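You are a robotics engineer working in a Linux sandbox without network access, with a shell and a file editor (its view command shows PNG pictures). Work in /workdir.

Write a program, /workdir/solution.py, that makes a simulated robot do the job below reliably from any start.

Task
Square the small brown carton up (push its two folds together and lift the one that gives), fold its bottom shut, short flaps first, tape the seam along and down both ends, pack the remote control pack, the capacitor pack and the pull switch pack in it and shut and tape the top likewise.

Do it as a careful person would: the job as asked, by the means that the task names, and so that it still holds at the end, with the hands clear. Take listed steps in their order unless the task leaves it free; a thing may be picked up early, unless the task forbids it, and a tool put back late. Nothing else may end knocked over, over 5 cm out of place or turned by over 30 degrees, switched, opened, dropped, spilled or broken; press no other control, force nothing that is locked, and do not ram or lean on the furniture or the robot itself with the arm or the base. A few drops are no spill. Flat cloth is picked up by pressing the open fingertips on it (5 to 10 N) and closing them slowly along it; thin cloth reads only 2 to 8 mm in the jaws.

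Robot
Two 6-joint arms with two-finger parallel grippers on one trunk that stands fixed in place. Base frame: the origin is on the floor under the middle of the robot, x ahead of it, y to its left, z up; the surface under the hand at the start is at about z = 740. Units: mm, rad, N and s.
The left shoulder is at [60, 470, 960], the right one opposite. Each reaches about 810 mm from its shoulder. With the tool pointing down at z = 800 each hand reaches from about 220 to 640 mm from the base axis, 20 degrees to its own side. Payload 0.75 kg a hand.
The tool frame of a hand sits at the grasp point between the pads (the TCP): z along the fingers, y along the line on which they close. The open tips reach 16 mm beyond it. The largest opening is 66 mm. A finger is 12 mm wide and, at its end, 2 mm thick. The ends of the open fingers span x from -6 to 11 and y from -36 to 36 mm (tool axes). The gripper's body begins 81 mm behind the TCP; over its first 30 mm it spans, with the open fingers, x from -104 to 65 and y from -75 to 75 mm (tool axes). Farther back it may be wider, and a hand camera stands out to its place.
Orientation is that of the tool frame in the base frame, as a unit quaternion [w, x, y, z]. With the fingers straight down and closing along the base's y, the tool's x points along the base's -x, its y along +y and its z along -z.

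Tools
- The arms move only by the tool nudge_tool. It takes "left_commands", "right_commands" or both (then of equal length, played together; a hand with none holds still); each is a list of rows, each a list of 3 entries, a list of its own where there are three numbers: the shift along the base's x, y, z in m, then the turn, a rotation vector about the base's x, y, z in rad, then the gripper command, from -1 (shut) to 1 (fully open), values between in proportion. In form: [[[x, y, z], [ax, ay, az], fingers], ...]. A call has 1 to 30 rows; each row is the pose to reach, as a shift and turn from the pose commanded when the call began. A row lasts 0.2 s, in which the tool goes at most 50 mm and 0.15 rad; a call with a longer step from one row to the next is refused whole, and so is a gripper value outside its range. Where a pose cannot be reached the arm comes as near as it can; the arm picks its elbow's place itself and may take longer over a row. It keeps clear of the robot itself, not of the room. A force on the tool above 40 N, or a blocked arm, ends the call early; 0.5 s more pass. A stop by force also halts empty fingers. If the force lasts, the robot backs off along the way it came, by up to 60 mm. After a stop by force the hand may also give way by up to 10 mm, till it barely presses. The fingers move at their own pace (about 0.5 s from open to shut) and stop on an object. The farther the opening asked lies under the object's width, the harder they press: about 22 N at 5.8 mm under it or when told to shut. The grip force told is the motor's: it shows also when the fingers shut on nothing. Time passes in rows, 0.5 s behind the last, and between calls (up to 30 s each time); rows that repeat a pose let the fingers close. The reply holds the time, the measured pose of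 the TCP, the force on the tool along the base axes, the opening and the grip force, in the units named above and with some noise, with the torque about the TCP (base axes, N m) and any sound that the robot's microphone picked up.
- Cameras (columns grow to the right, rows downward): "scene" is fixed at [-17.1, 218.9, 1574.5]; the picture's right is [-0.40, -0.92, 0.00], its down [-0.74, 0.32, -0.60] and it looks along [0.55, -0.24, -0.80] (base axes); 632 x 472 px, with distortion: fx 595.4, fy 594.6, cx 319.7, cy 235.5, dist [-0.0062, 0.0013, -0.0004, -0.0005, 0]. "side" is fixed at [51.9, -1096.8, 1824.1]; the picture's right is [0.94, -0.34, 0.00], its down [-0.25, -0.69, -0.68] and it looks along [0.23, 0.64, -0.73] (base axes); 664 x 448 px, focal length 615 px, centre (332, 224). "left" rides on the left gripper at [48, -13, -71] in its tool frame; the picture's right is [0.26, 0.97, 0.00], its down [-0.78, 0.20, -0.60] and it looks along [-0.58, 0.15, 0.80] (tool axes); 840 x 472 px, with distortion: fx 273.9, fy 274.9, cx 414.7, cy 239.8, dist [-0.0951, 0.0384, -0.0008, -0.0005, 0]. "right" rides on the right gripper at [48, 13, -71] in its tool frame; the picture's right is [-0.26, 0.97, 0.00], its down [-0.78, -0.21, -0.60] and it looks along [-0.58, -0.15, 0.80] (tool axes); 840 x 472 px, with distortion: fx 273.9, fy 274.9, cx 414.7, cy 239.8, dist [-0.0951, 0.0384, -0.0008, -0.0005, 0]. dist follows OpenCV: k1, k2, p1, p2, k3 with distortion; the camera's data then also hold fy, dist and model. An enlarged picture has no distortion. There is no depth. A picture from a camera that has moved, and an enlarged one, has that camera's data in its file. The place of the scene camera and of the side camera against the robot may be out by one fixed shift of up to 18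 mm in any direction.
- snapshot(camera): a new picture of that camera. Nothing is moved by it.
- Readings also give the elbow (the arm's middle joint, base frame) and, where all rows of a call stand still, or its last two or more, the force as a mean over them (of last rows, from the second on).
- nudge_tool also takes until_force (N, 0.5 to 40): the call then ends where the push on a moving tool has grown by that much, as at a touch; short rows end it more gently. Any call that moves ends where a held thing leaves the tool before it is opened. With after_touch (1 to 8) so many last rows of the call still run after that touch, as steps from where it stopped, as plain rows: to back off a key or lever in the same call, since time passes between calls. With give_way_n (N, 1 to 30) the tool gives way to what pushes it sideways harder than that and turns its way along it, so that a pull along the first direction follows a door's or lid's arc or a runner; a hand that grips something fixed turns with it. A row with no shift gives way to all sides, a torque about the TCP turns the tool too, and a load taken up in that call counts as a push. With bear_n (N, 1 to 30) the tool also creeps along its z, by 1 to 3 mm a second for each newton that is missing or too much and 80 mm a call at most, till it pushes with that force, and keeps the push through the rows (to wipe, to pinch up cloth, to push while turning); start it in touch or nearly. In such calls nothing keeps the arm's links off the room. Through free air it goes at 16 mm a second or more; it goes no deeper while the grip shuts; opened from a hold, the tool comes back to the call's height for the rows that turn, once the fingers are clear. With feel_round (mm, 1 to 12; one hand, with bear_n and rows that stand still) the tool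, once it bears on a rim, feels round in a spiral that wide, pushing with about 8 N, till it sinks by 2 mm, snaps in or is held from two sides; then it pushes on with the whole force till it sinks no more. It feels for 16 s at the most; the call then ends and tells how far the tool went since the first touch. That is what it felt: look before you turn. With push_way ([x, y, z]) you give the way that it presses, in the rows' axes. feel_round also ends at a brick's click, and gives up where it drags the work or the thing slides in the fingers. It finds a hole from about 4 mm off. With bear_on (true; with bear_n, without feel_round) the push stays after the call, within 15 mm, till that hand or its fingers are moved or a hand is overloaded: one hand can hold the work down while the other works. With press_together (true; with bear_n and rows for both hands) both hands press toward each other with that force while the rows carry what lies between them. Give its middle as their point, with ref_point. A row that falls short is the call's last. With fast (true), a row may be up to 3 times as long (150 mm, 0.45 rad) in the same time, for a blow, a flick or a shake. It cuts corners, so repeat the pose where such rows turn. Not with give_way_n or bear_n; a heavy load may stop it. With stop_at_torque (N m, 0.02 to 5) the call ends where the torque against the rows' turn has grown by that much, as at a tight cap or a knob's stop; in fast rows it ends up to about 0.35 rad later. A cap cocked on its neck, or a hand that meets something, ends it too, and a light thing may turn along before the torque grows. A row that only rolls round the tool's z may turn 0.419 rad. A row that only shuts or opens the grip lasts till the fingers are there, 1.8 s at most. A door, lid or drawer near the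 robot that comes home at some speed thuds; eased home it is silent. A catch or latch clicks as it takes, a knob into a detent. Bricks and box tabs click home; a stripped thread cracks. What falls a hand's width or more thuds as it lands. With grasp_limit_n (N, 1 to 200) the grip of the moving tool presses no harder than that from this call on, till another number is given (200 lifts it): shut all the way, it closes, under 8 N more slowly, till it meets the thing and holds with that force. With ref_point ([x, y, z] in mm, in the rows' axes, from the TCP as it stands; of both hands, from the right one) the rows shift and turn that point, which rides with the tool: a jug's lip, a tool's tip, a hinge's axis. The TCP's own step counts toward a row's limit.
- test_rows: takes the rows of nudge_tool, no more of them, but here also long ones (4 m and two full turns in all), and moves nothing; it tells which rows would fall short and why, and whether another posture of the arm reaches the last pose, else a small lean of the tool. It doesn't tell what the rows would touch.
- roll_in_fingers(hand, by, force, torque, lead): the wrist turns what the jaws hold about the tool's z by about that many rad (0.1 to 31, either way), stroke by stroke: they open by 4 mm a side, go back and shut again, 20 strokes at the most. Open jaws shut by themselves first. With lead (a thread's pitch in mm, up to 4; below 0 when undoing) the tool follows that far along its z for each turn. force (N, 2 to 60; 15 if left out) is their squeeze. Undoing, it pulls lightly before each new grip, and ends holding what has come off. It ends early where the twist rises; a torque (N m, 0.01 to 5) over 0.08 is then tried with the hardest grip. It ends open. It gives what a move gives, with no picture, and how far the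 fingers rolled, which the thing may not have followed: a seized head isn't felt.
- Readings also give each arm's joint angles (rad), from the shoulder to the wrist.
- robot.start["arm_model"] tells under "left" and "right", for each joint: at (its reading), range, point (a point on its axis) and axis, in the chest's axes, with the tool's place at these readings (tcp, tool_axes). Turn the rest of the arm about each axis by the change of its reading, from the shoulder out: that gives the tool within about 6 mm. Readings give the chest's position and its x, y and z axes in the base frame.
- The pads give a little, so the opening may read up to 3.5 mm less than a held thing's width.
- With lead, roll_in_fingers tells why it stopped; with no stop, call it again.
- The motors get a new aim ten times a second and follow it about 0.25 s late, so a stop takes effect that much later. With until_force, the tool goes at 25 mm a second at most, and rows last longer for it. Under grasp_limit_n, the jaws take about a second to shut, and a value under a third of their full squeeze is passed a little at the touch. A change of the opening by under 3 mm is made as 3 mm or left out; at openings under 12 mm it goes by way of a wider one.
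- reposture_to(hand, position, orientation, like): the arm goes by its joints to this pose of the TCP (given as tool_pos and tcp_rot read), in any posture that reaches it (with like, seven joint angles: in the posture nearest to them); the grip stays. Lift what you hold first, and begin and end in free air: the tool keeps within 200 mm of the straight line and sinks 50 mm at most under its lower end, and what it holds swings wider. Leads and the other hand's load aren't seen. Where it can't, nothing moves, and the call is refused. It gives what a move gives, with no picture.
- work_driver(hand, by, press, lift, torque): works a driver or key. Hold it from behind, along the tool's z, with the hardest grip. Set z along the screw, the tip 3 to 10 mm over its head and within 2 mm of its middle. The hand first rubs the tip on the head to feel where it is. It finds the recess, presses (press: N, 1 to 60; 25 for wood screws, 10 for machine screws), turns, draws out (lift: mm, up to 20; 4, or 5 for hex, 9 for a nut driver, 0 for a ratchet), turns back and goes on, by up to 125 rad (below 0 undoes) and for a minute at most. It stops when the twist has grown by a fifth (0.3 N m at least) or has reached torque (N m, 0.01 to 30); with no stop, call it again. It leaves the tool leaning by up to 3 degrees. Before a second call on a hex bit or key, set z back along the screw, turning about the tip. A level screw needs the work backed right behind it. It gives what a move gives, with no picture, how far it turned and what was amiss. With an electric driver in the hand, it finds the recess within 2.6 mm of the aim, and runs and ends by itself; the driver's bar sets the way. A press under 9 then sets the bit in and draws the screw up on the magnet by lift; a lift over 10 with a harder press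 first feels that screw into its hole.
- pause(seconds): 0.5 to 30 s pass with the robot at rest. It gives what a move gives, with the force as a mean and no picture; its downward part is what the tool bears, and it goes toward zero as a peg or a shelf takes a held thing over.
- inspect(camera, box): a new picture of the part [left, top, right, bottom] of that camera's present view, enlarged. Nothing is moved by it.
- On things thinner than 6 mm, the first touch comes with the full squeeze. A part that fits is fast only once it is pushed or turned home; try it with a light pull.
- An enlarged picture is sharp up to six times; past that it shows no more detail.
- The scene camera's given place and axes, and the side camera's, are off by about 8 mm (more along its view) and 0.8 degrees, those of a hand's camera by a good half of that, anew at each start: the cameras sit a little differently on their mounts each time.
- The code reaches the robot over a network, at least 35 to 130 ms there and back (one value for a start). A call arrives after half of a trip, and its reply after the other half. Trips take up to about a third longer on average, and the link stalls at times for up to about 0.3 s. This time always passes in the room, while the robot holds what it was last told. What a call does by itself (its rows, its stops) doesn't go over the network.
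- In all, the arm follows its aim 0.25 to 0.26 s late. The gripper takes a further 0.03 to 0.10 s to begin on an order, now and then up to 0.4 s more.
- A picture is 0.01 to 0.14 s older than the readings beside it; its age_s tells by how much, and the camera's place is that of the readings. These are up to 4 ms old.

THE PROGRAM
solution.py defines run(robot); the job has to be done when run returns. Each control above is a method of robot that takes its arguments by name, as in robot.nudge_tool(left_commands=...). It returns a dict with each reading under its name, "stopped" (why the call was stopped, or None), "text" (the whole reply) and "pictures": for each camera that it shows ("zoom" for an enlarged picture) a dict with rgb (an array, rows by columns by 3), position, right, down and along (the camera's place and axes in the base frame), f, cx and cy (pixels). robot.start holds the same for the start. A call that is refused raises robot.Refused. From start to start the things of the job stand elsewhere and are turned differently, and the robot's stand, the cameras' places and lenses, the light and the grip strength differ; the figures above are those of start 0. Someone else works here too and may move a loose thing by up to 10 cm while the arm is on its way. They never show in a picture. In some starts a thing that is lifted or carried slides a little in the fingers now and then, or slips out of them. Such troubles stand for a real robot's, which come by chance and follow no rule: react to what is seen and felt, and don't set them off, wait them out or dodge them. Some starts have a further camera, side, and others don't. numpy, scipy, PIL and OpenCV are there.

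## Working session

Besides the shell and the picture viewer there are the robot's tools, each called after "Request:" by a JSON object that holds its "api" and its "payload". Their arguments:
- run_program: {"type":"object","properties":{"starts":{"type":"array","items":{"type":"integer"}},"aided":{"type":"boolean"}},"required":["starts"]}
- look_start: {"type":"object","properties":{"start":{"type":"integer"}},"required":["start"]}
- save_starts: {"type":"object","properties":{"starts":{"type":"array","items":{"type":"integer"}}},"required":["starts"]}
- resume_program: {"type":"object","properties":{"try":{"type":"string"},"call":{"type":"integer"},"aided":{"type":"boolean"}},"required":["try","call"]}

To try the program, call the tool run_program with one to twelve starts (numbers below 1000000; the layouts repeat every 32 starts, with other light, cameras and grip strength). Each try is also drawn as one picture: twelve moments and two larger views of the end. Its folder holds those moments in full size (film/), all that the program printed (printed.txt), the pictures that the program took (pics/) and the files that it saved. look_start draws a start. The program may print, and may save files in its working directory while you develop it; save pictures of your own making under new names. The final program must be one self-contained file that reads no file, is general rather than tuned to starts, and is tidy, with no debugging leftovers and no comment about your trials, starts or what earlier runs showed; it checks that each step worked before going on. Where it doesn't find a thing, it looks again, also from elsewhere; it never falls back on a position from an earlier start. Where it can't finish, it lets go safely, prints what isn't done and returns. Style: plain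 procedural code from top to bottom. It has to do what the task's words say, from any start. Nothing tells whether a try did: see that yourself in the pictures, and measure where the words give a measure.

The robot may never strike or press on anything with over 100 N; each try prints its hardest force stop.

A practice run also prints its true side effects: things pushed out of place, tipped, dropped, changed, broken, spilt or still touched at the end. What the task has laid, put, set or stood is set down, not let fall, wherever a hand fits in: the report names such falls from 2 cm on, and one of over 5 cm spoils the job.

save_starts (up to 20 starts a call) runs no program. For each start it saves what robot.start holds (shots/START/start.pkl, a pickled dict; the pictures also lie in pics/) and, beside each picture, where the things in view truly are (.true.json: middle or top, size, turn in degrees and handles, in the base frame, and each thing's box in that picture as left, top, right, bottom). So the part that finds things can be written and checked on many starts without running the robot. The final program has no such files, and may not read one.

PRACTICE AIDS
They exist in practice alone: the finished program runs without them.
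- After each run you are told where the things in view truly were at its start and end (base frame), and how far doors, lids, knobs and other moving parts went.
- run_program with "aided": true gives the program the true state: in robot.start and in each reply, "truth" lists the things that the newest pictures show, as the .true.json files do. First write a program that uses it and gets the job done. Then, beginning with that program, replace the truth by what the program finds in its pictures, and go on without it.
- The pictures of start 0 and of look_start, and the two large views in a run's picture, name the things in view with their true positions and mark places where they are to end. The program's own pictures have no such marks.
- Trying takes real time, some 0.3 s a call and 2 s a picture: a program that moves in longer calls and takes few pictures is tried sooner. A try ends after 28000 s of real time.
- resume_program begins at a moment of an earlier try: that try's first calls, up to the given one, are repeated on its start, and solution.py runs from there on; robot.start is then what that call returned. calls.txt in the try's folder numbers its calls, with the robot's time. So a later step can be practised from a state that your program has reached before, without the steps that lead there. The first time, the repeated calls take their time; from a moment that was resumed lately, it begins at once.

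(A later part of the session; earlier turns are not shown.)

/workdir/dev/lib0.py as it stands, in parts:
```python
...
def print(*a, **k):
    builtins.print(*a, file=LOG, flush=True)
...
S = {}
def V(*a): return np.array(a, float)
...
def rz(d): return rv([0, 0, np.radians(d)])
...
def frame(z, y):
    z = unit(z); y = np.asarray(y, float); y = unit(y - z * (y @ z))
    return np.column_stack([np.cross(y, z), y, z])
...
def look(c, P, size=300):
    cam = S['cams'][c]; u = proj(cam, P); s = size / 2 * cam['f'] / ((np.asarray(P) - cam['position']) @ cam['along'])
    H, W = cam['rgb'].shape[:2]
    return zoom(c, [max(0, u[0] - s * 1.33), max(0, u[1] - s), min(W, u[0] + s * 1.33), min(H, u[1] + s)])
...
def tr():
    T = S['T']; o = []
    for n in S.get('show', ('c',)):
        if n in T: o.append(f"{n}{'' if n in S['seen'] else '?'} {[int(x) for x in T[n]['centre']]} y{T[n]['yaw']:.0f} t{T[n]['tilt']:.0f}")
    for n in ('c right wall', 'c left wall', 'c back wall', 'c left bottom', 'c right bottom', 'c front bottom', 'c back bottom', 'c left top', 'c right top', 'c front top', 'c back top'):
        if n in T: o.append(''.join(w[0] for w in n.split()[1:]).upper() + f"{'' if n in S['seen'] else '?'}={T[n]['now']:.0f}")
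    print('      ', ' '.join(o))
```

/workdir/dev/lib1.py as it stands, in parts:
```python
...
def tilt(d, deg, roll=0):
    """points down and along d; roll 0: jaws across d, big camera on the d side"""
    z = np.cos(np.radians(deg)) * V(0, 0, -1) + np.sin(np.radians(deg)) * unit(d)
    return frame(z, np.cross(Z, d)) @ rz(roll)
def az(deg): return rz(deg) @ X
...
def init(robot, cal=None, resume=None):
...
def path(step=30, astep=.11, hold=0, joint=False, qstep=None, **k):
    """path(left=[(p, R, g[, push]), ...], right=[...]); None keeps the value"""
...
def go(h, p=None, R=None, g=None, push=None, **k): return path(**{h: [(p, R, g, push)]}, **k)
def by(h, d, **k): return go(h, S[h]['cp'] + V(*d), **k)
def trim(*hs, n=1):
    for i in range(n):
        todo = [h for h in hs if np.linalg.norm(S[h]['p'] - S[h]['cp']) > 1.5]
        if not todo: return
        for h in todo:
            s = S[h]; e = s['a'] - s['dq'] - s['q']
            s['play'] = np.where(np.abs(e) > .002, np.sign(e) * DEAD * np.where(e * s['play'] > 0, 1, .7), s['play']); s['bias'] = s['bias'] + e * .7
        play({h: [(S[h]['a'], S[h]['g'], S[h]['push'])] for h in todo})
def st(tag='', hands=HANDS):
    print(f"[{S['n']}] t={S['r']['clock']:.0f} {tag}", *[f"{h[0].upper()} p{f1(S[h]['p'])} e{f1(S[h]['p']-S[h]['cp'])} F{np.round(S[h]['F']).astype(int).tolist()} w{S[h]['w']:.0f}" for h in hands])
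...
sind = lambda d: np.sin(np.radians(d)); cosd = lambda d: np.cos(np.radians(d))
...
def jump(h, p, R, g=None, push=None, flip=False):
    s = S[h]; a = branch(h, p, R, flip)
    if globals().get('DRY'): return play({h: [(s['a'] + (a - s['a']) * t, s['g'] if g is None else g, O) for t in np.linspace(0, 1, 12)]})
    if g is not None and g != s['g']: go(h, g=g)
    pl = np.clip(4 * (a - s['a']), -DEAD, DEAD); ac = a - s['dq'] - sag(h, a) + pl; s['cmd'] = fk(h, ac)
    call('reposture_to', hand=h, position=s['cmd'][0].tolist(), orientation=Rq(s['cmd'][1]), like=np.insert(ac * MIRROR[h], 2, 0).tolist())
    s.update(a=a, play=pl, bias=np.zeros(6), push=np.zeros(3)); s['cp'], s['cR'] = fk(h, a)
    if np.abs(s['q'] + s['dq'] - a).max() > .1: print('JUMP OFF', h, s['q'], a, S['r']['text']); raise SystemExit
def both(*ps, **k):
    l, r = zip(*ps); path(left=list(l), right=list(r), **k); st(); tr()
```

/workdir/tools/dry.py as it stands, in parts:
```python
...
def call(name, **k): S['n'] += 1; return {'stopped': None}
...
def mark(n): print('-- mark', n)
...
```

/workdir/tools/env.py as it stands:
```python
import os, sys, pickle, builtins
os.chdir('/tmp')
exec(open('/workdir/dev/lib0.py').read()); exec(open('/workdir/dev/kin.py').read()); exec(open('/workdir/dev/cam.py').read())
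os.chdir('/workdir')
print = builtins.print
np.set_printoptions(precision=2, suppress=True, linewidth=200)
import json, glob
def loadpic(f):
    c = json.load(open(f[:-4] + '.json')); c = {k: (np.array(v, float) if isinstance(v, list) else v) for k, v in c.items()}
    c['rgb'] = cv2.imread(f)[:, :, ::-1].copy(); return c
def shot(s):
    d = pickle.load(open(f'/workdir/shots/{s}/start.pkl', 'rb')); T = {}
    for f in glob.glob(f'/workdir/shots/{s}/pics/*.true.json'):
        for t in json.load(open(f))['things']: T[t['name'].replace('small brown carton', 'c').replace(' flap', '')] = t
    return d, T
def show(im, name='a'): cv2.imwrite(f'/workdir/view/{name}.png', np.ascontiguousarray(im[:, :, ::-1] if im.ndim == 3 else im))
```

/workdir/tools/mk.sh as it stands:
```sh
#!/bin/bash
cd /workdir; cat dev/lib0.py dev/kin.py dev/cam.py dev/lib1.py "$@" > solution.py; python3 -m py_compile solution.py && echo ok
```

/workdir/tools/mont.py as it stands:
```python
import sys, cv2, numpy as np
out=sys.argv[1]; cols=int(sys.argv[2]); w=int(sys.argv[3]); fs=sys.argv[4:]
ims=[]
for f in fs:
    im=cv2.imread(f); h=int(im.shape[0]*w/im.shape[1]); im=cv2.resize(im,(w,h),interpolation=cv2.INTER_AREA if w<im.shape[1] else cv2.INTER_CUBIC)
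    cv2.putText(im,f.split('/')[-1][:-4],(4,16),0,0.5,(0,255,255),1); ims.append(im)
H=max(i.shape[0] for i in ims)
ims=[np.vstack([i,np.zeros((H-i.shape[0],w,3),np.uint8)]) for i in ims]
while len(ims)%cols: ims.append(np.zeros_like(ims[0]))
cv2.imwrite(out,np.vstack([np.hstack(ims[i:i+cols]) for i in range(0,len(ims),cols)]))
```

```bash
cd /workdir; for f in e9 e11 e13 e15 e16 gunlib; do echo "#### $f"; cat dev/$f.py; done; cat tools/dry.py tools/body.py
```

```text
#### e9
def run(robot):
    init(robot, 24); T = S['T']; TL = 24
    c = V(*T['c']['centre']); u = rz(T['c']['yaw']) @ X; c[2] = 740
    A = c - u*110; C = c + u*260
    def L(P, t, F):
        R = tilt(u, t); return (P + Z*11*sind(t) - R @ FRONT, R, -1, F)
    def Rr(P, F, t=11):
        R = tilt(-u, t); return (P - R @ FRONT, R, -1, F)
    path(left=[L(A-u*10+Z*60,TL,O)], right=[Rr(C+u*10+Z*60,O)], joint=True)
    path(left=[L(A-u*7+Z*10,TL,O), L(A-u*7-Z*1,TL,O), L(A-u*7-Z*1,TL,-Z*7)], right=[Rr(C+u*10+Z*12,O), Rr(C+u*10+Z*4,O), Rr(C+u*10+Z*4,O)], step=8); trim('right'); st('down')
    A = A - u*7; C = C - u*7; A[2] = corner('left')[2] - 11*sind(TL); print(A)
    path(right=[Rr(C+Z*3-u*6,-u*4)], step=5); st()
    path(left=[L(A-Z*1,TL,u*f-Z*7) for f in (0,8,16,21)], right=[Rr(C+Z*3-u*2,-u*f) for f in (8,14,20,24)], step=4, hold=1); st(); tr()
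    def pose(th, rho, F, t):
        B = C - u*150*(cosd(min(th-rho, 85)) + np.interp(th,[0,32,85],[0,.152,0]) if th>32 else 1); a = B - u*220*cosd(rho) + Z*220*sind(rho); cc = B + 150*(u*cosd(th-rho) + Z*sind(th-rho))
        d = unit(cc-a); dz = min(10, th/4)
        return L(a + Z*np.interp(th,[20,45],[-1.5,3]) - u*3*sind(th-rho), t, u*F*(d@u) + Z*F*d[2]*(rho>0) - Z*np.interp(th,[6,32],[7,0])), Rr(cc - Z*dz + u*3*sind(th-rho), -d*F, np.interp(th,[10,60],[11,4]))
    def step(th, rho, F, t):
        l, r = pose(th, rho, F, t); path(left=[l], right=[r], step=10)
        D = np.linalg.norm(corner('left')-corner('right'))
        st((int(th), int(rho), round(D))); tr()
        if th > 15 and T['c right wall']['now'] < 4: raise SystemExit
    for th, F in ((6,23),(12,21),(20,17),(32,14),(45,11),(58,9),(72,8),(85,7)): step(th, 0, F, TL+max(0,th-48)*.73)
    look('scene', c+Z*60+u*120, 450); mark('a')
    for top in (20, 35, 50):
        for rho in np.arange(5, top+1, 15): step(85+rho, rho, 6, 51)
        if top == 50: look('scene', c+Z*60+u*120, 450)
        l, r = pose(85+top/2, top/2, 3, 51); l2, r2 = pose(85, 0, 0, 51); path(left=[l, l2], right=[r, r2], step=10); st('back'); tr()
        if top > 20:
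            by('right', u*60, step=10); st('off'); tr()
            path(left=[l2], right=[r2], step=10)
    mark('b')
#### e11
def run(robot):
    init(robot, resume='/workdir/runs/025_start24/a.pkl'); T = S['T']; TL = 24
    u = -Y; C = V(378, 115, 740) + u*253
    def L(P, t, F):
        R = tilt(u, t); return (P + Z*11*sind(t) - R @ FRONT, R, -1, F)
    def Rr(P, F, t=11):
        R = tilt(-u, t); return (P - R @ FRONT, R, -1, F)
    def pose(th, rho, F, t):
        B = C - u*150*cosd(85); a = B - u*220*cosd(rho) + Z*220*sind(rho); cc = B + 150*(u*cosd(th-rho) + Z*sind(th-rho))
        d = unit(cc-a); dz = 14
        return L(a + Z*3 - u*3*sind(th-rho), t, u*F*(d@u) + Z*F*d[2]*(rho>0)), Rr(cc - Z*dz + u*3*sind(th-rho), -d*F, np.interp(rho,[0,25,55],[4,12,30]))
    def step(*ps):
        l, r = zip(*[pose(*p) for p in ps]); path(left=list(l), right=list(r), step=12)
        D = np.linalg.norm(corner('left')-corner('right'))
        st((ps[-1][:2], round(D))); tr()
    step(*[(85+r, r, 6, 51+r*.1) for r in (10, 20, 30, 40)])
    for r in (50, 56, 61): step((85+r, r, 6, 51+r*.1))
    look('scene', C+Z*100-u*60, 450)
    step(*[(85+r, r, F, 51+r*.1) for r, F in ((50,5),(40,4),(30,3),(20,2),(10,1),(0,0))])
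    path(left=[(S['left']['cp']-u*40+Z*10,)], right=[(S['right']['cp']+u*50,)], step=10); st('off'); tr()
    call('pause', seconds=5); tr()
    look('scene', C+Z*100-u*60, 450)
    mark('b')
#### e13
def run(robot):
    init(robot, resume='/workdir/runs/026_start24/b.pkl'); T = S['T']
    t = T['red tape gun']; g = V(*t['centre']); e = az(t['yaw']); n = np.cross(Z, e)
    P = g - e*42 - n*15; P[2] = 760; R = frame(-Z, -n)
    path(left=[(P + Z*150, R, .6)], right=[(V(350,-350,1000), DOWN, 1)], joint=True)
    go('left', P + Z*50); trim('left')
    go('left', P, step=12); trim('left'); st(); go('left', g=-1, hold=2); st(); gun()
    for i in range(4): by('left', Z*50, step=15); gun()
    call('pause', seconds=3); gun(); look('side', g+Z*200, 400); snap('left')
    tv = az(70); Q = V(430, 250, 752)
    go('left', *gunpose(Q + Z*100, tv, 10), joint=True); st(); gun(); print(S['left']['q'])
    p, R = aim('right', Q + tv*30 + Z*20, V(-.2, 1, -.45), Z, 420); print(p)
    go('left', *gunpose(Q + Z*20, tv, 10)); trim('left'); gun(); look('side', Q+Z*100, 400); mark('a')
    for z in (5, -3, -8): go('left', *gunpose(Q + Z*z, tv, 10), step=6); st(); gun()
    look('side', Q, 150)
    p, R = S['left']['cp'], S['left']['cR']
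    for d in (20, 50, 90): go('left', p + tv*d, step=10); st(); gun()
    look('side', Q+tv*50, 200); look('scene', Q+tv*50, 200)
    go('left', p + tv*120 + Z*50, step=10); st(); gun()
    look('side', Q+tv*50, 200); snap('left'); mark('b')
#### e15
def run(robot):
    init(robot, resume='/workdir/runs/026_start24/b.pkl'); T = S['T']
    c0 = V(379, -19, 818)
    def clamp(c, M, d, F, sl=0, sr=0, z=0):
        """M: turn of the carton from lying; s: swing about the jaw line"""
        o = []
        for sg, s in ((1, sl), (-1, sr)):
            R = M @ ry(-90) @ tilt(-Y*sg, 90-s); p = c + M @ (Y*sg*(113.3+d) + Z*14) + Z*z - R @ V(-5.5*np.sign(s), 0, 16)
            o.append((p, R @ rz(180*(sg > 0)), .7, -M @ Y*sg*F))
        return o
    I = np.eye(3)
    path(left=[(S['left']['cp'] + V(0, 40, 120),)], right=[(S['right']['cp'] + V(0, -30, 20),)])
    for h, p in zip(HANDS, clamp(c0, I, 70, 0, 0, 0, 90)): jump(h, *p, flip=h == 'right')
    both(clamp(c0, I, 20, 0)); trim('left', 'right')
    both(clamp(c0, I, 0, 0), clamp(c0, I, 0, 10), step=6, hold=1)
    c1 = V(365, 20, 910); c2 = V(345, 40, 890)
    both(clamp(c0 + Z*60, I, 0, 10), clamp(c1, ry(30), 0, 10), clamp(c1, ry(60), 0, 10, 8, 4), clamp(c1, ry(90), 0, 10, 20, 10), step=15, qstep=.08)
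    for a, sr in ((12, 14), (24, 18), (36, 24)): both(clamp(c1 + (c2-c1)*a/36, rz(-a) @ ry(90), 0, 10, 25, sr), step=15, qstep=.08)
    M = rz(-36) @ ry(90); c2[2] = 870
    both(clamp(c2, M, 0, 10, 25, 24), step=5)
    both(clamp(c2, M, 0, 0, 25, 24), clamp(c2, M, 20, 0, 25, 26, 10), clamp(c2, M, 35, 0, 25, 26, 150), step=15)
    look('side', c2, 450); mark('a')
#### e16
def run(robot):
    init(robot, resume='/workdir/runs/026_start24/b.pkl'); T = S['T']
    c0 = V(379, -19, 818)
    def clamp(c, M, d, F, sl=0, sr=0, z=0):
        """M: turn of the carton from lying; s: swing about the jaw line"""
        o = []
        for sg, s in ((1, sl), (-1, sr)):
            R = M @ ry(-90) @ tilt(-Y*sg, 90-s); p = c + M @ (Y*sg*(113.3+d) + Z*14) + Z*z - R @ V(-5.5*np.sign(s), 0, 16)
            o.append((p, R @ rz(180*(sg > 0)), .7, -M @ Y*sg*F))
        return o
    I = np.eye(3)
    path(left=[(S['left']['cp'] + V(0, 40, 120),)], right=[(S['right']['cp'] + V(0, -30, 20),)])
    for h, p in zip(HANDS, clamp(c0, I, 70, 0, 0, 0, 90)): jump(h, *p, flip=h == 'right')
    both(clamp(c0, I, 20, 0)); trim('left', 'right')
    both(clamp(c0, I, 0, 0), clamp(c0, I, 0, 10), step=6, hold=1)
    c1 = V(365, 20, 870); c2 = V(345, 40, 870)
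    both(*[clamp(V(*(c0 + (c1-c0)*a/90)[:2], 752 + 78*cosd(a) + 127*sind(a)), ry(a), 0, 10, max(0, a-45)*.5, max(0, a-45)*.3) for a in range(0, 91, 15)], clamp(c1, ry(90), 0, 8, 25, 14), step=15, qstep=.08)
    for a, sr in ((12, 16), (24, 20), (36, 24)): both(clamp(c1 + (c2-c1)*a/36, rz(-a) @ ry(90), 0, 8, 25, sr), step=15, qstep=.08)
    M = rz(-36) @ ry(90)
    both(clamp(c2, M, 0, 0, 25, 24), clamp(c2, M, 20, 0, 25, 26, 10), clamp(c2, M, 35, 0, 25, 26, 150), step=15)
    mark('a')
    def carton():
        l, r = V(*T['c left wall']['centre']), V(*T['c right wall']['centre']); t = unit((l - r) * V(1, 1, 0)); return (l + r) / 2, t, np.cross(Z, t)
    c, t, k = carton(); print(c, t)
    def tip(sg, ang, r, up=0):
        """outer face of a short flap"""
        P = c + t*sg*110 + Z*47.5 + r*(Z*cosd(ang) - t*sg*sind(ang)) + (5 + up)*(Z*sind(ang) + t*sg*cosd(ang))
        R = tilt(-t*sg, 18, -90); return (P - R @ V(0, 0, 16), R, -1)
    for h, sg in (('left', 1), ('right', -1)): jump(h, *tip(sg, 0, 100, 30))
    both([tip(sg, 0, 45, 22) for sg in (1, -1)]); trim('left', 'right'); S['show'] = ('c',)
    a0 = 0
    for top, wait in ((90, 0), (90, 5), (110, 0), (135, 0), (135, 5)):
        both(*[[tip(sg, a, 45) for sg in (1, -1)] for a in np.linspace(a0, top, 7)], step=12)
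        if wait: call('pause', seconds=wait); tr()
        if top == 135 and wait: look('side', c, 400)
        both(*[[tip(sg, a, 45) for sg in (1, -1)] for a in np.linspace(top, 20, 5)], step=15); a0 = 20
    call('pause', seconds=5); tr(); mark('b')
#### gunlib
from scipy.optimize import least_squares
ROLLER = V(139.5, -47.5, 0)
def gun(tag=''):
    """true pose of the gun, kept in the left tool frame"""
    t = S['T']['red tape gun']; s = S['left']
    if 'red tape gun' not in S['seen']: print('      gun not seen'); return
    c = V(*t['centre']); d = V(*t['handles'][0]) - c
    R0 = s['R'] @ S['gR'] if 'gR' in S else rz(t['yaw'])
    def res(w):
        R = rv(w) @ R0
        return np.r_[R @ V(-93.6, -16.5, 0) - d, 2*(np.degrees(np.arccos(np.clip(R[2, 2], -1, 1))) - t['tilt']), 80*np.cross(R[:, 0], az(t['yaw']))[2], .5*w]
    o = least_squares(res, V(.01, .01, .01)); R = rv(o.x) @ R0
    S['gR'] = s['R'].T @ R; S['gp'] = s['R'].T @ (c - s['p']); g = S['gR']
    print('      gun', tag, 'beta %.0f pry %.1f lean %.1f' % (np.degrees(np.arctan2(g[2, 0], -g[2, 2])), np.degrees(np.arcsin(g[1, 0])), np.degrees(np.arcsin(g[1, 2]))), 'tcp in gun', f1(-g.T @ S['gp']), 'roller', f1(c + R @ ROLLER), 'axis', np.round(R[:, 2], 2), 'res %.1f' % np.sqrt(2*o.cost), 'w', s['w'])
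def gunpose(P, t, lean):
    """roller at P, travel along t, nose down, handle leaning forward by lean degrees"""
    e = -Z*cosd(lean) - t*sind(lean); k = np.cross(Z, t); G = np.column_stack([e, np.cross(k, e), k])
    R = G @ S['gR'].T
    return P - G @ ROLLER - R @ S['gp'], R
import sys, os
exec(open('/workdir/tools/env.py').read()); exec(open('/workdir/tools/body.py').read()); exec(open('/workdir/dev/lib1.py').read())
for f in sys.argv[1:]: exec(open(f).read())
DRY = True
class Rb: start = {}
def call(name, **k): S['n'] += 1; return {'stopped': None}
snap = look = tr = st = trim = sync = lambda *a, **k: None
def mark(n): print('-- mark', n)
def gun(*a): pass
def check(h, a, D):
    if D > 604 or np.any(a < QLO) or np.any(a > QHI): S['lim'] = f'LIMIT {h} {np.round(a,2)} {D:.0f}'
def play(rows, **k):
    n = len(next(iter(rows.values()))); g = 999; o = {h: [] for h in rows}
    for i in range(n):
        for h in rows: S[h]['a'], S[h]['g'], S[h]['push'] = rows[h][i]
        P = {h: armpts(h, S[h]['a'], 33*(1+S[h]['g']), False) for h in HANDS}
        if S.get('holding'):
            p, R = fk('left', S['left']['a']); P['left'] = np.vstack([P['left'], p + (S['gp'] + GUNPTS @ S['gR'].T) @ R.T])
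        g = min(g, gap(P['left'], P['right']))
        for h in rows:
            a = S[h]['a']; pts = fk(h, a, True)[3]; q = P[h]; st_ = q[(q[:, 0] < 150) & (abs(q[:, 1]) < 330)]
            o[h].append(np.r_[q[:, 2].min()-740, st_[:, 2].min()-833 if len(st_) else 99, np.linalg.norm(pts[3]-pts[0]), np.degrees(a[3:]), boxdist(armpts(h, a, 33*(1+S[h]['g']), False), *S['box']) if S.get('box') else 99])
    s = f"L{sys._getframe(2).f_lineno if sys._getframe(2).f_code.co_name not in ('go','by') else sys._getframe(3).f_lineno} n{n} gap {g:.0f}"
    for h in rows:
        S[h]['cp'], S[h]['cR'] = S[h]['p'], S[h]['R'] = fk(h, S[h]['a']); A = np.array(o[h]); lo, hi = A.min(0), A.max(0)
        s += f" | {h[0]} tab {lo[0]:.0f}" + (f" stand {lo[1]:.0f}" if lo[1] < 60 else '') + (f" box {lo[6]:.0f}" if lo[6] < 30 else '') + f" D {lo[2]:.0f}..{hi[2]:.0f} J4 {A[0,3]:.0f}>{A[-1,3]:.0f} J5 {lo[4]:.0f}..{hi[4]:.0f} J6 {A[0,5]:.0f}>{A[-1,5]:.0f}"
    print(s, S.pop('lim', ''))
    return {'stopped': None}
run(Rb)
from scipy.spatial import cKDTree
def boxpts(lo, hi, d=12):
    ax = [np.linspace(a, b, max(2, int(np.ceil((b-a)/d))+1)) for a, b in zip(lo, hi)]
    g = np.stack(np.meshgrid(*ax, indexing='ij'), -1).reshape(-1, 3)
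    return g[np.any((np.abs(g-lo) < 1e-6) | (np.abs(g-hi) < 1e-6), 1)]
def handpts(h, w, tips=True):
    sg = 1 if h == 'right' else -1
    P = [boxpts(V(-40,-77,-105), V(15,77,-75)), boxpts(V(-40,-35,-200), V(25,35,-105)), boxpts(V(-115,-22,-140), V(-65,22,-95)), boxpts(V(-70,-18,-150), V(-40,18,-120)), boxpts(V(42,13*sg-8,-84), V(58,13*sg+8,-66))]
    for z in np.linspace(16 if tips else -5, -70, 9):
        f = min(1, (16-z)/73)
        for s in (-1, 1):
            P.append([[x, s*(w/2+y), z] for x in np.linspace(-5.5-26*f, 5.5+12.5*f, 3) for y in (6*f, 2.3+31*f)])
    return np.vstack(P)
def tube(a, b, r):
    d = unit(b-a); e1 = unit(np.cross(d, V(.1,.2,1))); e2 = np.cross(d, e1)
    return np.array([a+(b-a)*t+r*(np.cos(p)*e1+np.sin(p)*e2) for t in np.linspace(0,1,12) for p in np.arange(8)*np.pi/4])
def armpts(h, a, w=66, tips=True):
    p, R, J, pts = fk(h, a, True)
    return np.vstack([p + handpts(h, w, tips) @ R.T, tube(pts[2], pts[3], 36), tube(pts[0], pts[2], 42)])
GUNPTS = np.vstack([boxpts(V(-154,-27,-15), V(-24,-6,15)), [[34+54*np.cos(p), 14+54*np.sin(p), z] for p in np.arange(24)*np.pi/12 for z in (-29,0,24)], [[141+12*np.cos(p), -47.5+12*np.sin(p), z] for p in np.arange(8)*np.pi/4 for z in (-29,0,24)], [[e, n, -29] for e, n in ((-40,-35),(-40,25),(20,-40),(80,-45),(110,-10))]])
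def gap(A, B): return cKDTree(A).query(B)[0].min()
def boxdist(P, c, R, half):
    d = np.abs((P-c) @ R) - half
    return (np.linalg.norm(np.maximum(d, 0), axis=1) + np.minimum(d.max(1), 0)).min()
```

View /workdir/start0/pics/000_scene.png

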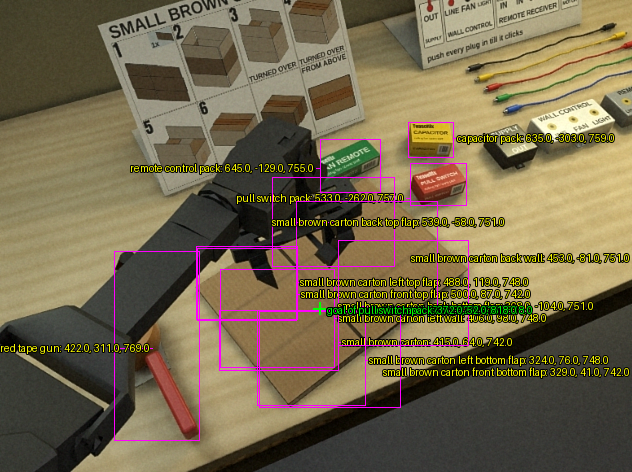

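```bash
cd /workdir; ls view pics | head -80; cat runs/034_start24/log.txt | sed 's/ LW.*//' | cut -c1-260 | tail -50
```

```text
pics:

view:
a.png
scenes0.png
scenes1.png
[31] t=55  L p[376.6, 129.0, 832.6] e[-2.4, -1.3, 0.6] F[-3, 2, 4] w56 R p[378.1, -168.3, 832.4] e[-0.9, -0.0, 0.4] F[-3, -1, 3] w56
       c [379, -14, 742] y-90 t0 RW=86
[33] t=58  L p[383.8, 111.4, 832.7] e[4.8, 1.1, 0.7] F[-2, 12, 0] w56 R p[380.5, -147.8, 832.6] e[1.5, 0.5, 0.6] F[-1, -12, 0] w56
       c [381, -18, 742] y-90 t0 RW=90
[35] t=67  L p[372.7, 141.1, 875.2] e[-6.3, -9.0, 3.4] F[-3, 2, 1] w56 R p[371.3, -98.9, 871.4] e[-7.7, 11.2, 2.9] F[-5, -3, 2] w56
       c [226, 12, 866] y-63 t90 RW=71
[36] t=69  L p[388.1, 138.5, 873.6] e[-10.9, -12.5, 1.8] F[-6, 2, 0] w56 R p[340.7, -97.1, 872.1] e[-4.2, 6.5, 3.0] F[4, 2, -6] w56
       c [219, 24, 866] y-67 t90 RW=72
[37] t=71  L p[403.4, 131.3, 874.1] e[-13.9, -15.2, 2.3] F[-6, 1, 2] w56 R p[310.8, -87.5, 874.6] e[-0.7, 3.8, 4.3] F[2, 3, -5] w56
       c [214, 44, 866] y-70 t90 RW=72
[38] t=74  L p[417.3, 119.9, 874.3] e[-15.5, -17.1, 2.6] F[-6, 2, 2] w56 R p[283.8, -70.8, 876.6] e[4.0, 2.7, 5.2] F[0, -2, -4] w56
       c [211, 68, 866] y-72 t90 RW=72
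[39] t=77  L p[456.5, 166.9, 1018.2] e[3.1, 1.6, -3.6] F[2, -1, -3] w56 R p[258.2, -100.0, 1022.8] e[-1.1, 1.8, 0.7] F[-1, 1, -3] w56
       c [211, 68, 866] y-72 t90 RW=72
MARK a call 39
[288.   68.5 866. ] [-0.30412653  0.95263164  0.        ]
[44] t=85  L p[244.8, 206.5, 971.4] e[0.0, 2.8, -2.3] F[1, 0, 3] w0 R p[332.2, -64.9, 974.2] e[1.0, 1.8, 0.5] F[0, 2, 3] w0
       c [211, 68, 866] y-72 t90 RW=72
[46] t=88  L p[268.4, 133.4, 936.8] e[1.7, -1.7, 3.1] F[0, 1, 7] w0 R p[323.5, -6.6, 938.5] e[14.3, -8.5, 4.8] F[3, -2, 8] w0
       c [220, 40, 866] y-70 t90 RW=87
[47] t=90  L p[254.4, 168.4, 974.2] e[-1.9, 0.6, 1.5] F[4, -4, -1] w0 R p[320.5, -32.5, 970.1] e[0.8, -1.7, -2.6] F[6, 8, 1] w0
       c [214, 42, 866] y-71 t90 RW=89
[48] t=92  L p[268.3, 132.6, 937.1] e[1.6, -2.5, 3.4] F[1, 0, 6] w0 R p[313.4, -0.3, 940.2] e[4.2, -2.1, 6.5] F[1, 0, 6] w0
       c [216, 42, 866] y-71 t90 RW=88
       c [216, 42, 866] y-71 t90 RW=88
[50] t=99  L p[255.3, 165.3, 974.7] e[-1.0, -2.5, 2.0] F[3, -5, 1] w0 R p[318.9, -31.3, 970.2] e[-0.8, -0.5, -2.5] F[6, 7, 0] w0
       c [215, 42, 866] y-71 t90 RW=88
[51] t=101  L p[265.7, 132.6, 921.6] e[-0.7, -3.5, 3.6] F[0, -2, 5] w0 R p[311.5, 2.0, 925.1] e[2.0, 1.1, 7.1] F[2, 2, 6] w0
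       c [215, 44, 866] y-70 t90 RW=88
[52] t=104  L p[255.5, 165.1, 973.9] e[-0.8, -2.7, 1.2] F[3, -4, 1] w0 R p[318.5, -32.4, 971.4] e[-1.2, -1.6, -1.3] F[6, 8, 0] w0
       c [214, 44, 866] y-71 t90 RW=88
[53] t=107  L p[263.6, 138.8, 903.9] e[-0.2, -5.5, 3.5] F[2, -3, 4] w0 R p[310.6, -4.4, 909.5] e[-1.6, 2.9, 9.1] F[1, 4, 6] w0
       c [214, 43, 866] y-70 t90 RW=88
[54] t=109  L p[255.5, 167.0, 975.0] e[-0.8, -0.8, 2.3] F[2, -4, 0] w0 R p[319.8, -30.3, 971.0] e[0.1, 0.5, -1.7] F[5, 7, 0] w0
       c [215, 44, 866] y-70 t90 RW=88
[55] t=112  L p[263.3, 139.1, 905.4] e[-0.5, -5.2, 5.0] F[0, -2, 6] w0 R p[310.4, -3.6, 906.9] e[-1.8, 3.7, 6.4] F[2, 4, 5] w0
       c [215, 43, 866] y-70 t90 RW=88
       c [215, 43, 866] y-70 t90 RW=88
[58] t=121  L p[253.1, 165.2, 974.5] e[-3.2, -2.6, 1.8] F[4, -5, 0] w0 R p[319.8, -32.7, 970.5] e[0.1, -1.9, -2.2] F[3, 6, -1] w0
       c [215, 43, 866] y-70 t90 RW=88
       c [215, 43, 866] y-70 t90 RW=88
MARK b call 59
```

```bash
cd /workdir; cat > solution.py <<'EOF'
def run(robot):
    robot.inspect(camera='scene', box=[90, 0, 370, 200])
EOF
cat shots/24/pics/000_scene.true.json 2>/dev/null | python3 -c "
import json,sys
d=json.load(sys.stdin)
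for t in (d if isinstance(d,list) else d.get('things',d)): print(t)" | cut -c1-420; ls shots/24 shots/24/pics
```

```text
{'name': 'small brown carton', 'centre': [378.0, 115.0, 742.0], 'size': [220.0, 101.0, 4.0], 'yaw': -90.0, 'tilt': 0, 'foot_top_z': [740.0, 743.0], 'box': [254, 302, 377, 396]}
{'name': 'remote control pack', 'centre': [573.0, -40.0, 755.0], 'size': [125.0, 50.0, 30.0], 'yaw': -91.0, 'tilt': 0, 'foot_top_z': [740.0, 770.0], 'box': [206, 184, 274, 250]}
{'name': 'small brown carton inside', 'top': [333.0, 115.0, 818.0], 'size': [208.0, 138.0], 'yaw': -90.0}
{'name': 'capacitor pack', 'centre': [573.0, -215.0, 759.0], 'size': [75.0, 52.0, 38.0], 'yaw': -88.0, 'tilt': 0, 'foot_top_z': [740.0, 778.0], 'box': [263, 139, 307, 182]}
{'name': 'pull switch pack', 'centre': [483.0, -225.0, 757.0], 'size': [85.0, 46.0, 34.0], 'yaw': -91.0, 'tilt': 0, 'foot_top_z': [740.0, 774.0], 'box': [315, 145, 357, 190]}
{'name': 'small brown carton left bottom flap', 'centre': [293.0, 150.0, 748.0], 'handles': [[263.0, 126.0, 749.0]], 'moves': 'turns', 'axis': [0.0, -1.0, 0.03], 'pivot': [331.0, 150.0, 748.0], 'now': 0.0, 'shut_open': [90.0, 0.0], 'box': [334, 303, 430, 409]}
{'name': 'small brown carton left wall', 'centre': [378.0, 150.0, 748.0], 'moves': 'turns', 'axis': [-1.0, 0.0, 0.0], 'pivot': [378.0, 75.0, 749.0], 'now': 2.0, 'shut_open': [90.0, 0.0], 'box': [257, 285, 373, 392]}
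{'name': 'small brown carton front bottom flap', 'centre': [289.0, 115.0, 742.0], 'handles': [[259.0, 151.0, 742.0]], 'moves': 'turns', 'axis': [0.0, 1.0, 0.0], 'pivot': [327.0, 115.0, 742.0], 'now': 0.0, 'shut_open': [90.0, 0.0], 'box': [338, 288, 443, 412]}
{'name': 'small brown carton back bottom flap', 'centre': [289.0, -35.0, 751.0], 'handles': [[259.0, -71.0, 751.0]], 'moves': 'turns', 'axis': [0.0, -1.0, 0.0], 'pivot': [327.0, -35.0, 751.0], 'now': 0.0, 'shut_open': [90.0, 0.0], 'box': [376, 213, 463, 316]}
{'name': 'small brown carton right bottom flap', 'centre': [293.0, -70.0, 744.0], 'handles': [[263.0, -46.0, 744.0]], 'moves': 'turns', 'axis': [0.0, 1.0, -0.03], 'pivot': [331.0, -70.0, 744.0], 'now': -0.0, 'shut_open': [90.0, 0.0]}
{'name': 'small brown carton back wall', 'centre': [378.0, -35.0, 751.0], 'moves': 'turns', 'axis': [-1.0, 0.0, 0.0], 'pivot': [378.0, -145.0, 749.0], 'now': 178.0, 'shut_open': [90.0, 0.0], 'box': [301, 199, 415, 304]}
{'name': 'small brown carton left top flap', 'centre': [463.0, 150.0, 748.0], 'handles': [[493.0, 150.0, 748.0]], 'moves': 'turns', 'axis': [0.0, 1.0, -0.03], 'pivot': [425.0, 150.0, 748.0], 'now': 0.0, 'shut_open': [90.0, 0.0], 'box': [201, 274, 303, 367]}
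{'name': 'small brown carton right wall', 'centre': [378.0, -70.0, 744.0], 'moves': 'turns', 'axis': [-1.0, 0.0, 0.0], 'pivot': [378.0, 5.0, 743.0], 'now': 2.0, 'shut_open': [90.0, 0.0]}
{'name': 'small brown carton front top flap', 'centre': [467.0, 115.0, 742.0], 'handles': [[497.0, 115.0, 742.0]], 'moves': 'turns', 'axis': [0.0, -1.0, 0.0], 'pivot': [429.0, 115.0, 742.0], 'now': 0.0, 'shut_open': [90.0, 0.0], 'box': [198, 273, 301, 369]}
{'name': 'small brown carton back top flap', 'centre': [467.0, -35.0, 751.0], 'handles': [[497.0, -35.0, 751.0]], 'moves': 'turns', 'axis': [0.0, 1.0, 0.0], 'pivot': [429.0, -35.0, 751.0], 'now': 0.0, 'shut_open': [90.0, 0.0], 'box': [251, 192, 351, 284]}
{'name': 'small brown carton right top flap', 'centre': [463.0, -70.0, 744.0], 'handles': [[493.0, -70.0, 744.0]], 'moves': 'turns', 'axis': [0.0, -1.0, 0.03], 'pivot': [425.0, -70.0, 744.0], 'now': -0.0, 'shut_open': [90.0, 0.0]}
shots/24:
pics
start.pkl

shots/24/pics:
000_left.json
000_left.png
000_left.true.json
000_right.json
000_right.png
000_right.true.json
000_scene.json
000_scene.png
000_scene.true.json
000_side.json
000_side.png
000_side.true.json
```

Request:
{"api": "run_program", "payload": {"starts": [0], "aided": true}}

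```text
start 0: the program ran to its end; ended at 0 s after 1 calls; force stops 0; side effects: none; picture: runs/035_start0/film.png
truly, at the start (base frame, mm): small brown carton middle [415.0, 64.0, 742.0], turned -75.0 degrees; remote control pack middle [645.0, -129.0, 755.0], turned -82.0 degrees; small brown carton inside top [372.0, 52.0, 818.0], turned -75.0 degrees; capacitor pack middle [635.0, -303.0, 759.0], turned -115.0 degrees; pull switch pack middle [533.0, -262.0, 757.0], turned -92.0 degrees; small brown carton left bottom flap middle [324.0, 76.0, 748.0], turned to 0.0 degrees (shut 90.0, open 0.0); small brown carton left wall middle [406.0, 98.0, 748.0], turned to 2.0 degrees (shut 90.0, open 0.0); small brown carton front bottom flap middle [329.0, 41.0, 742.0], turned to 0.0 degrees (shut 90.0, open 0.0); small brown carton left top flap middle [488.0, 119.0, 748.0], turned to 0.0 degrees (shut 90.0, open 0.0); small brown carton front top flap middle [500.0, 87.0, 742.0], turned to 0.0 degrees (shut 90.0, open 0.0); small brown carton back bottom flap middle [368.0, -104.0, 751.0], turned to 0.0 degrees (shut 90.0, open 0.0); small brown carton back wall middle [453.0, -81.0, 751.0], turned to 178.0 degrees (shut 90.0, open 0.0); small brown carton right bottom flap middle [380.0, -137.0, 744.0], turned to -0.0 degrees (shut 90.0, open 0.0); small brown carton right wall middle [463.0, -115.0, 744.0], turned to 2.0 degrees (shut 90.0, open 0.0); red tape gun middle [422.0, 311.0, 769.0], turned 9.0 degrees; small brown carton back top flap middle [539.0, -58.0, 751.0], turned to 0.0 degrees (shut 90.0, open 0.0)
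truly, at the end (base frame, mm): small brown carton middle [415.0, 64.0, 742.0], turned -75.0 degrees; remote control pack middle [645.0, -129.0, 755.0], turned -82.0 degrees; small brown carton inside top [372.0, 52.0, 818.0], turned -75.0 degrees; capacitor pack middle [635.0, -303.0, 759.0], turned -115.0 degrees; pull switch pack middle [533.0, -262.0, 757.0], turned -92.0 degrees; small brown carton left bottom flap middle [324.0, 76.0, 748.0], turned to 0.0 degrees (shut 90.0, open 0.0); small brown carton left wall middle [406.0, 98.0, 748.0], turned to 2.0 degrees (shut 90.0, open 0.0); small brown carton front bottom flap middle [329.0, 41.0, 742.0], turned to 0.0 degrees (shut 90.0, open 0.0); small brown carton left top flap middle [488.0, 119.0, 748.0], turned to 0.0 degrees (shut 90.0, open 0.0); small brown carton front top flap middle [500.0, 87.0, 742.0], turned to 0.0 degrees (shut 90.0, open 0.0); small brown carton back bottom flap middle [368.0, -104.0, 751.0], turned to 0.0 degrees (shut 90.0, open 0.0); small brown carton back wall middle [453.0, -81.0, 751.0], turned to 178.0 degrees (shut 90.0, open 0.0); small brown carton right bottom flap middle [380.0, -137.0, 744.0], turned to -0.0 degrees (shut 90.0, open 0.0); small brown carton right wall middle [463.0, -115.0, 744.0], turned to 2.0 degrees (shut 90.0, open 0.0); red tape gun middle [422.0, 311.0, 769.0], turned 9.0 degrees; small brown carton back top flap middle [539.0, -58.0, 751.0], turned to 0.0 degrees (shut 90.0, open 0.0)
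truly, parts that move: small brown carton left bottom flap turns from 90 (shut) to 0 (open) degrees: 0 at the start, 0 to 0 on the way, 0 at the end; small brown carton left wall turns from 90 (shut) to 0 (open) degrees: 2 at the start, 2 to 2 on the way, 2 at the end; small brown carton front bottom flap turns from 90 (shut) to 0 (open) degrees: 0 at the start, 0 to 0 on the way, 0 at the end; small brown carton left top flap turns from 90 (shut) to 0 (open) degrees: 0 at the start, 0 to 0 on the way, 0 at the end; small brown carton front top flap turns from 90 (shut) to 0 (open) degrees: 0 at the start, 0 to 0 on the way, 0 at the end; small brown carton back bottom flap turns from 90 (shut) to 0 (open) degrees: 0 at the start, 0 to 0 on the way, 0 at the end; small brown carton back wall turns from 90 (shut) to 0 (open) degrees: 178 at the start, 178 to 178 on the way, 178 at the end; small brown carton right bottom flap turns from 90 (shut) to 0 (open) degrees: -0 at the start, -0 to -0 on the way, -0 at the end
```

```bash
cd /workdir; ls runs/035_start0/pics; python3 tools/mont.py view/a.png 1 1100 runs/035_start0/pics/*zoom*.png
```

```text
000_left.json
000_left.png
000_right.json
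000_right.png
000_scene.json
000_scene.png
000_side.json
000_side.png
001_zoom.json
001_zoom.png
```

View /workdir/view/a.png

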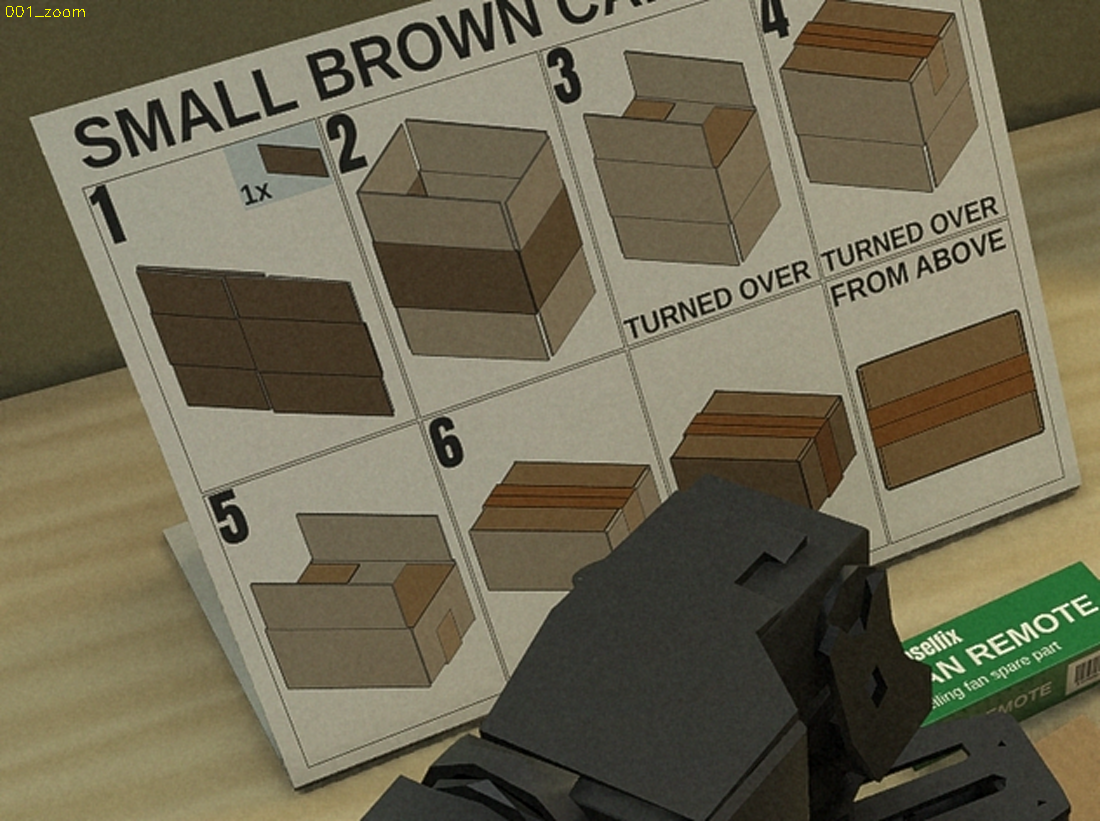

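```bash
cd /workdir; cat > dev/e17.py <<'EOF'
def carton():
    T = S['T']; f = T['c']; c = V(*f['centre']); u = az(f['yaw']); t = -u if u[1] < 0 else u; k = np.cross(Z, t)
    return c - k*76.6, t, k
def run(robot):
    init(robot, resume='/workdir/runs/034_start24/b.pkl'); T = S['T']
    c, t, k = carton(); print(c, t)
    def pinch(c, t, up, g):
        k = np.cross(Z, t); return (c + k*76.6 + Z*(127-50+up), frame(-Z, k), g)
    path(left=[(S['left']['cp'] + Z*80,)], right=[(S['right']['cp'] + V(0, -60, 80),)])
    jump('left', *pinch(c, t, 90, .3)); trim('left'); st()
    path(left=[pinch(c, t, 0, .3)], step=15); trim('left'); go('left', g=-1, hold=1); st(); tr()
    c1 = V(345, 45, c[2]); t1 = az(50)
    path(left=[pinch(c1, t1, 1, -1)], step=10, astep=.06, hold=1); st(); tr()
    go('left', g=.3, hold=1); by('left', Z*90); st(); tr()
    c, t, k = carton(); print(c, t); mark('a')
    def tip(sg, ang, r, up=0):
        """outer face of a short flap"""
        P = c + t*sg*110 + Z*47.5 + r*(Z*cosd(ang) - t*sg*sind(ang)) + (5 + up)*(Z*sind(ang) + t*sg*cosd(ang))
        R = tilt(rz(-25) @ -t*sg if sg < 0 else rz(25) @ -t*sg, 18, -90); return (P - R @ V(0, 0, 16), R, -1)
    for h, sg in (('left', 1), ('right', -1)): jump(h, *tip(sg, 55, 55, 60))
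    both(*[[tip(sg, a, 55) for sg in (1, -1)] for a in np.linspace(60, 135, 7)], step=12); trim('left', 'right'); st(); tr()
    call('pause', seconds=15); tr(); look('side', c, 400)
    both(*[[tip(sg, a, 55) for sg in (1, -1)] for a in np.linspace(135, 55, 5)], [tip(sg, 55, 55, 60) for sg in (1, -1)], step=15)
    call('pause', seconds=3); tr(); mark('b')
EOF
python3 tools/dry.py dev/e17.py
```

```text
[286.98  69.2  866.  ] [-0.34  0.94 -0.  ]
L9 n4 gap 123 | l tab 218 D 375..413 J4 -7>-6 J5 57..69 J6 -69>-70 | r tab 198 D 509..511 J4 15>15 J5 73..81 J6 -148>-150 
L10 n12 gap 60 | l tab 199 D 413..530 J4 -6>0 J5 69..92 J6 -70>180 LIMIT left [-1.22  0.33  1.21  0.    1.6   3.14] 530
L11 n6 gap 69 | l tab 198 D 490..522 J4 0>0 J5 75..89 J6 180>180 LIMIT left [-1.22  0.37  1.46  0.    1.32  3.14] 490
L11 n2 gap 85 | l tab 198 D 490..490 J4 0>0 J5 75..75 J6 180>180 LIMIT left [-1.22  0.37  1.46  0.    1.32  3.14] 490
L13 n19 gap 84 | l tab 198 D 476..488 J4 0>0 J5 74..75 J6 184>251 LIMIT left [-1.03  0.32  1.53  0.    1.29  4.38] 476
L14 n2 gap 94 | l tab 200 D 476..476 J4 0>0 J5 74..74 J6 251>251 LIMIT left [-1.03  0.32  1.53  0.    1.29  4.38] 476
L114 n3 gap 74 | l tab 201 D 488..517 J4 0>0 J5 79..90 J6 251>251 LIMIT left [-1.03  0.27  1.29  0.    1.57  4.38] 517
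[286.98  69.2  866.  ] [-0.34  0.94 -0.  ]
-- mark a
L20 n12 gap 74 | l tab 202 D 383..517 J4 0>5 J5 61..90 J6 251>-108 
L20 n12 gap 102 | r tab 199 D 510..517 J4 15>9 J5 71..81 J6 -150>-121 
L150 n18 gap 14 | l tab 155 D 352..383 J4 6>8 J5 38..59 J6 -108>-112 | r tab 155 D 492..516 J4 9>10 J5 53..69 J6 -121>-121 
L150 n13 gap 14 | l tab 155 D 352..383 J4 8>5 J5 38..61 J6 -112>-108 | r tab 155 D 492..517 J4 10>9 J5 53..71 J6 -121>-121 
-- mark b
```

```bash
cd /workdir; sed -i 's/frame(-Z, k), g)/frame(-Z, -k), g)/; s/R = tilt(rz(-25).*; return/R = tilt(-t*sg, 15, 180); return/; s/V(0, -60, 80)/V(20, -130, 80)/' dev/e17.py; python3 tools/dry.py dev/e17.py
```

```text
[286.98  69.2  866.  ] [-0.34  0.94 -0.  ]
L9 n6 gap 130 | l tab 218 D 371..413 J4 -7>-6 J5 56..69 J6 -69>-70 | r tab 198 D 481..505 J4 16>17 J5 72..81 J6 -150>-159 
L10 n12 gap 68 | l tab 199 D 413..530 J4 -6>0 J5 69..92 J6 -70>-0 
L11 n6 gap 68 | l tab 198 D 490..522 J4 0>0 J5 75..89 J6 -0>-0 
L11 n2 gap 94 | l tab 198 D 490..490 J4 0>0 J5 75..75 J6 -0>-0 
L13 n19 gap 94 | l tab 198 D 476..488 J4 0>0 J5 74..75 J6 4>71 
L14 n2 gap 145 | l tab 200 D 476..476 J4 0>0 J5 74..74 J6 71>71 
L114 n3 gap 124 | l tab 201 D 488..517 J4 0>0 J5 79..90 J6 71>71 
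[286.98  69.2  866.  ] [-0.34  0.94 -0.  ]
-- mark a
L20 n12 gap 110 | l tab 202 D 393..517 J4 0>-4 J5 64..90 J6 71>-164 
L20 n12 gap 135 | r tab 195 D 481..541 J4 17>12 J5 81..82 J6 -159>123 
L150 n18 gap 40 | l tab 155 D 362..393 J4 -4>-5 J5 42..63 J6 -164>-164 | r tab 155 D 517..540 J4 12>13 J5 64..80 J6 124>123 
L150 n13 gap 40 | l tab 155 D 362..393 J4 -5>-4 J5 42..64 J6 -164>-164 | r tab 155 D 517..541 J4 13>12 J5 64..82 J6 123>123 
-- mark b
```

```bash
cd /workdir; tools/mk.sh dev/e17.py
```

```text
ok
```

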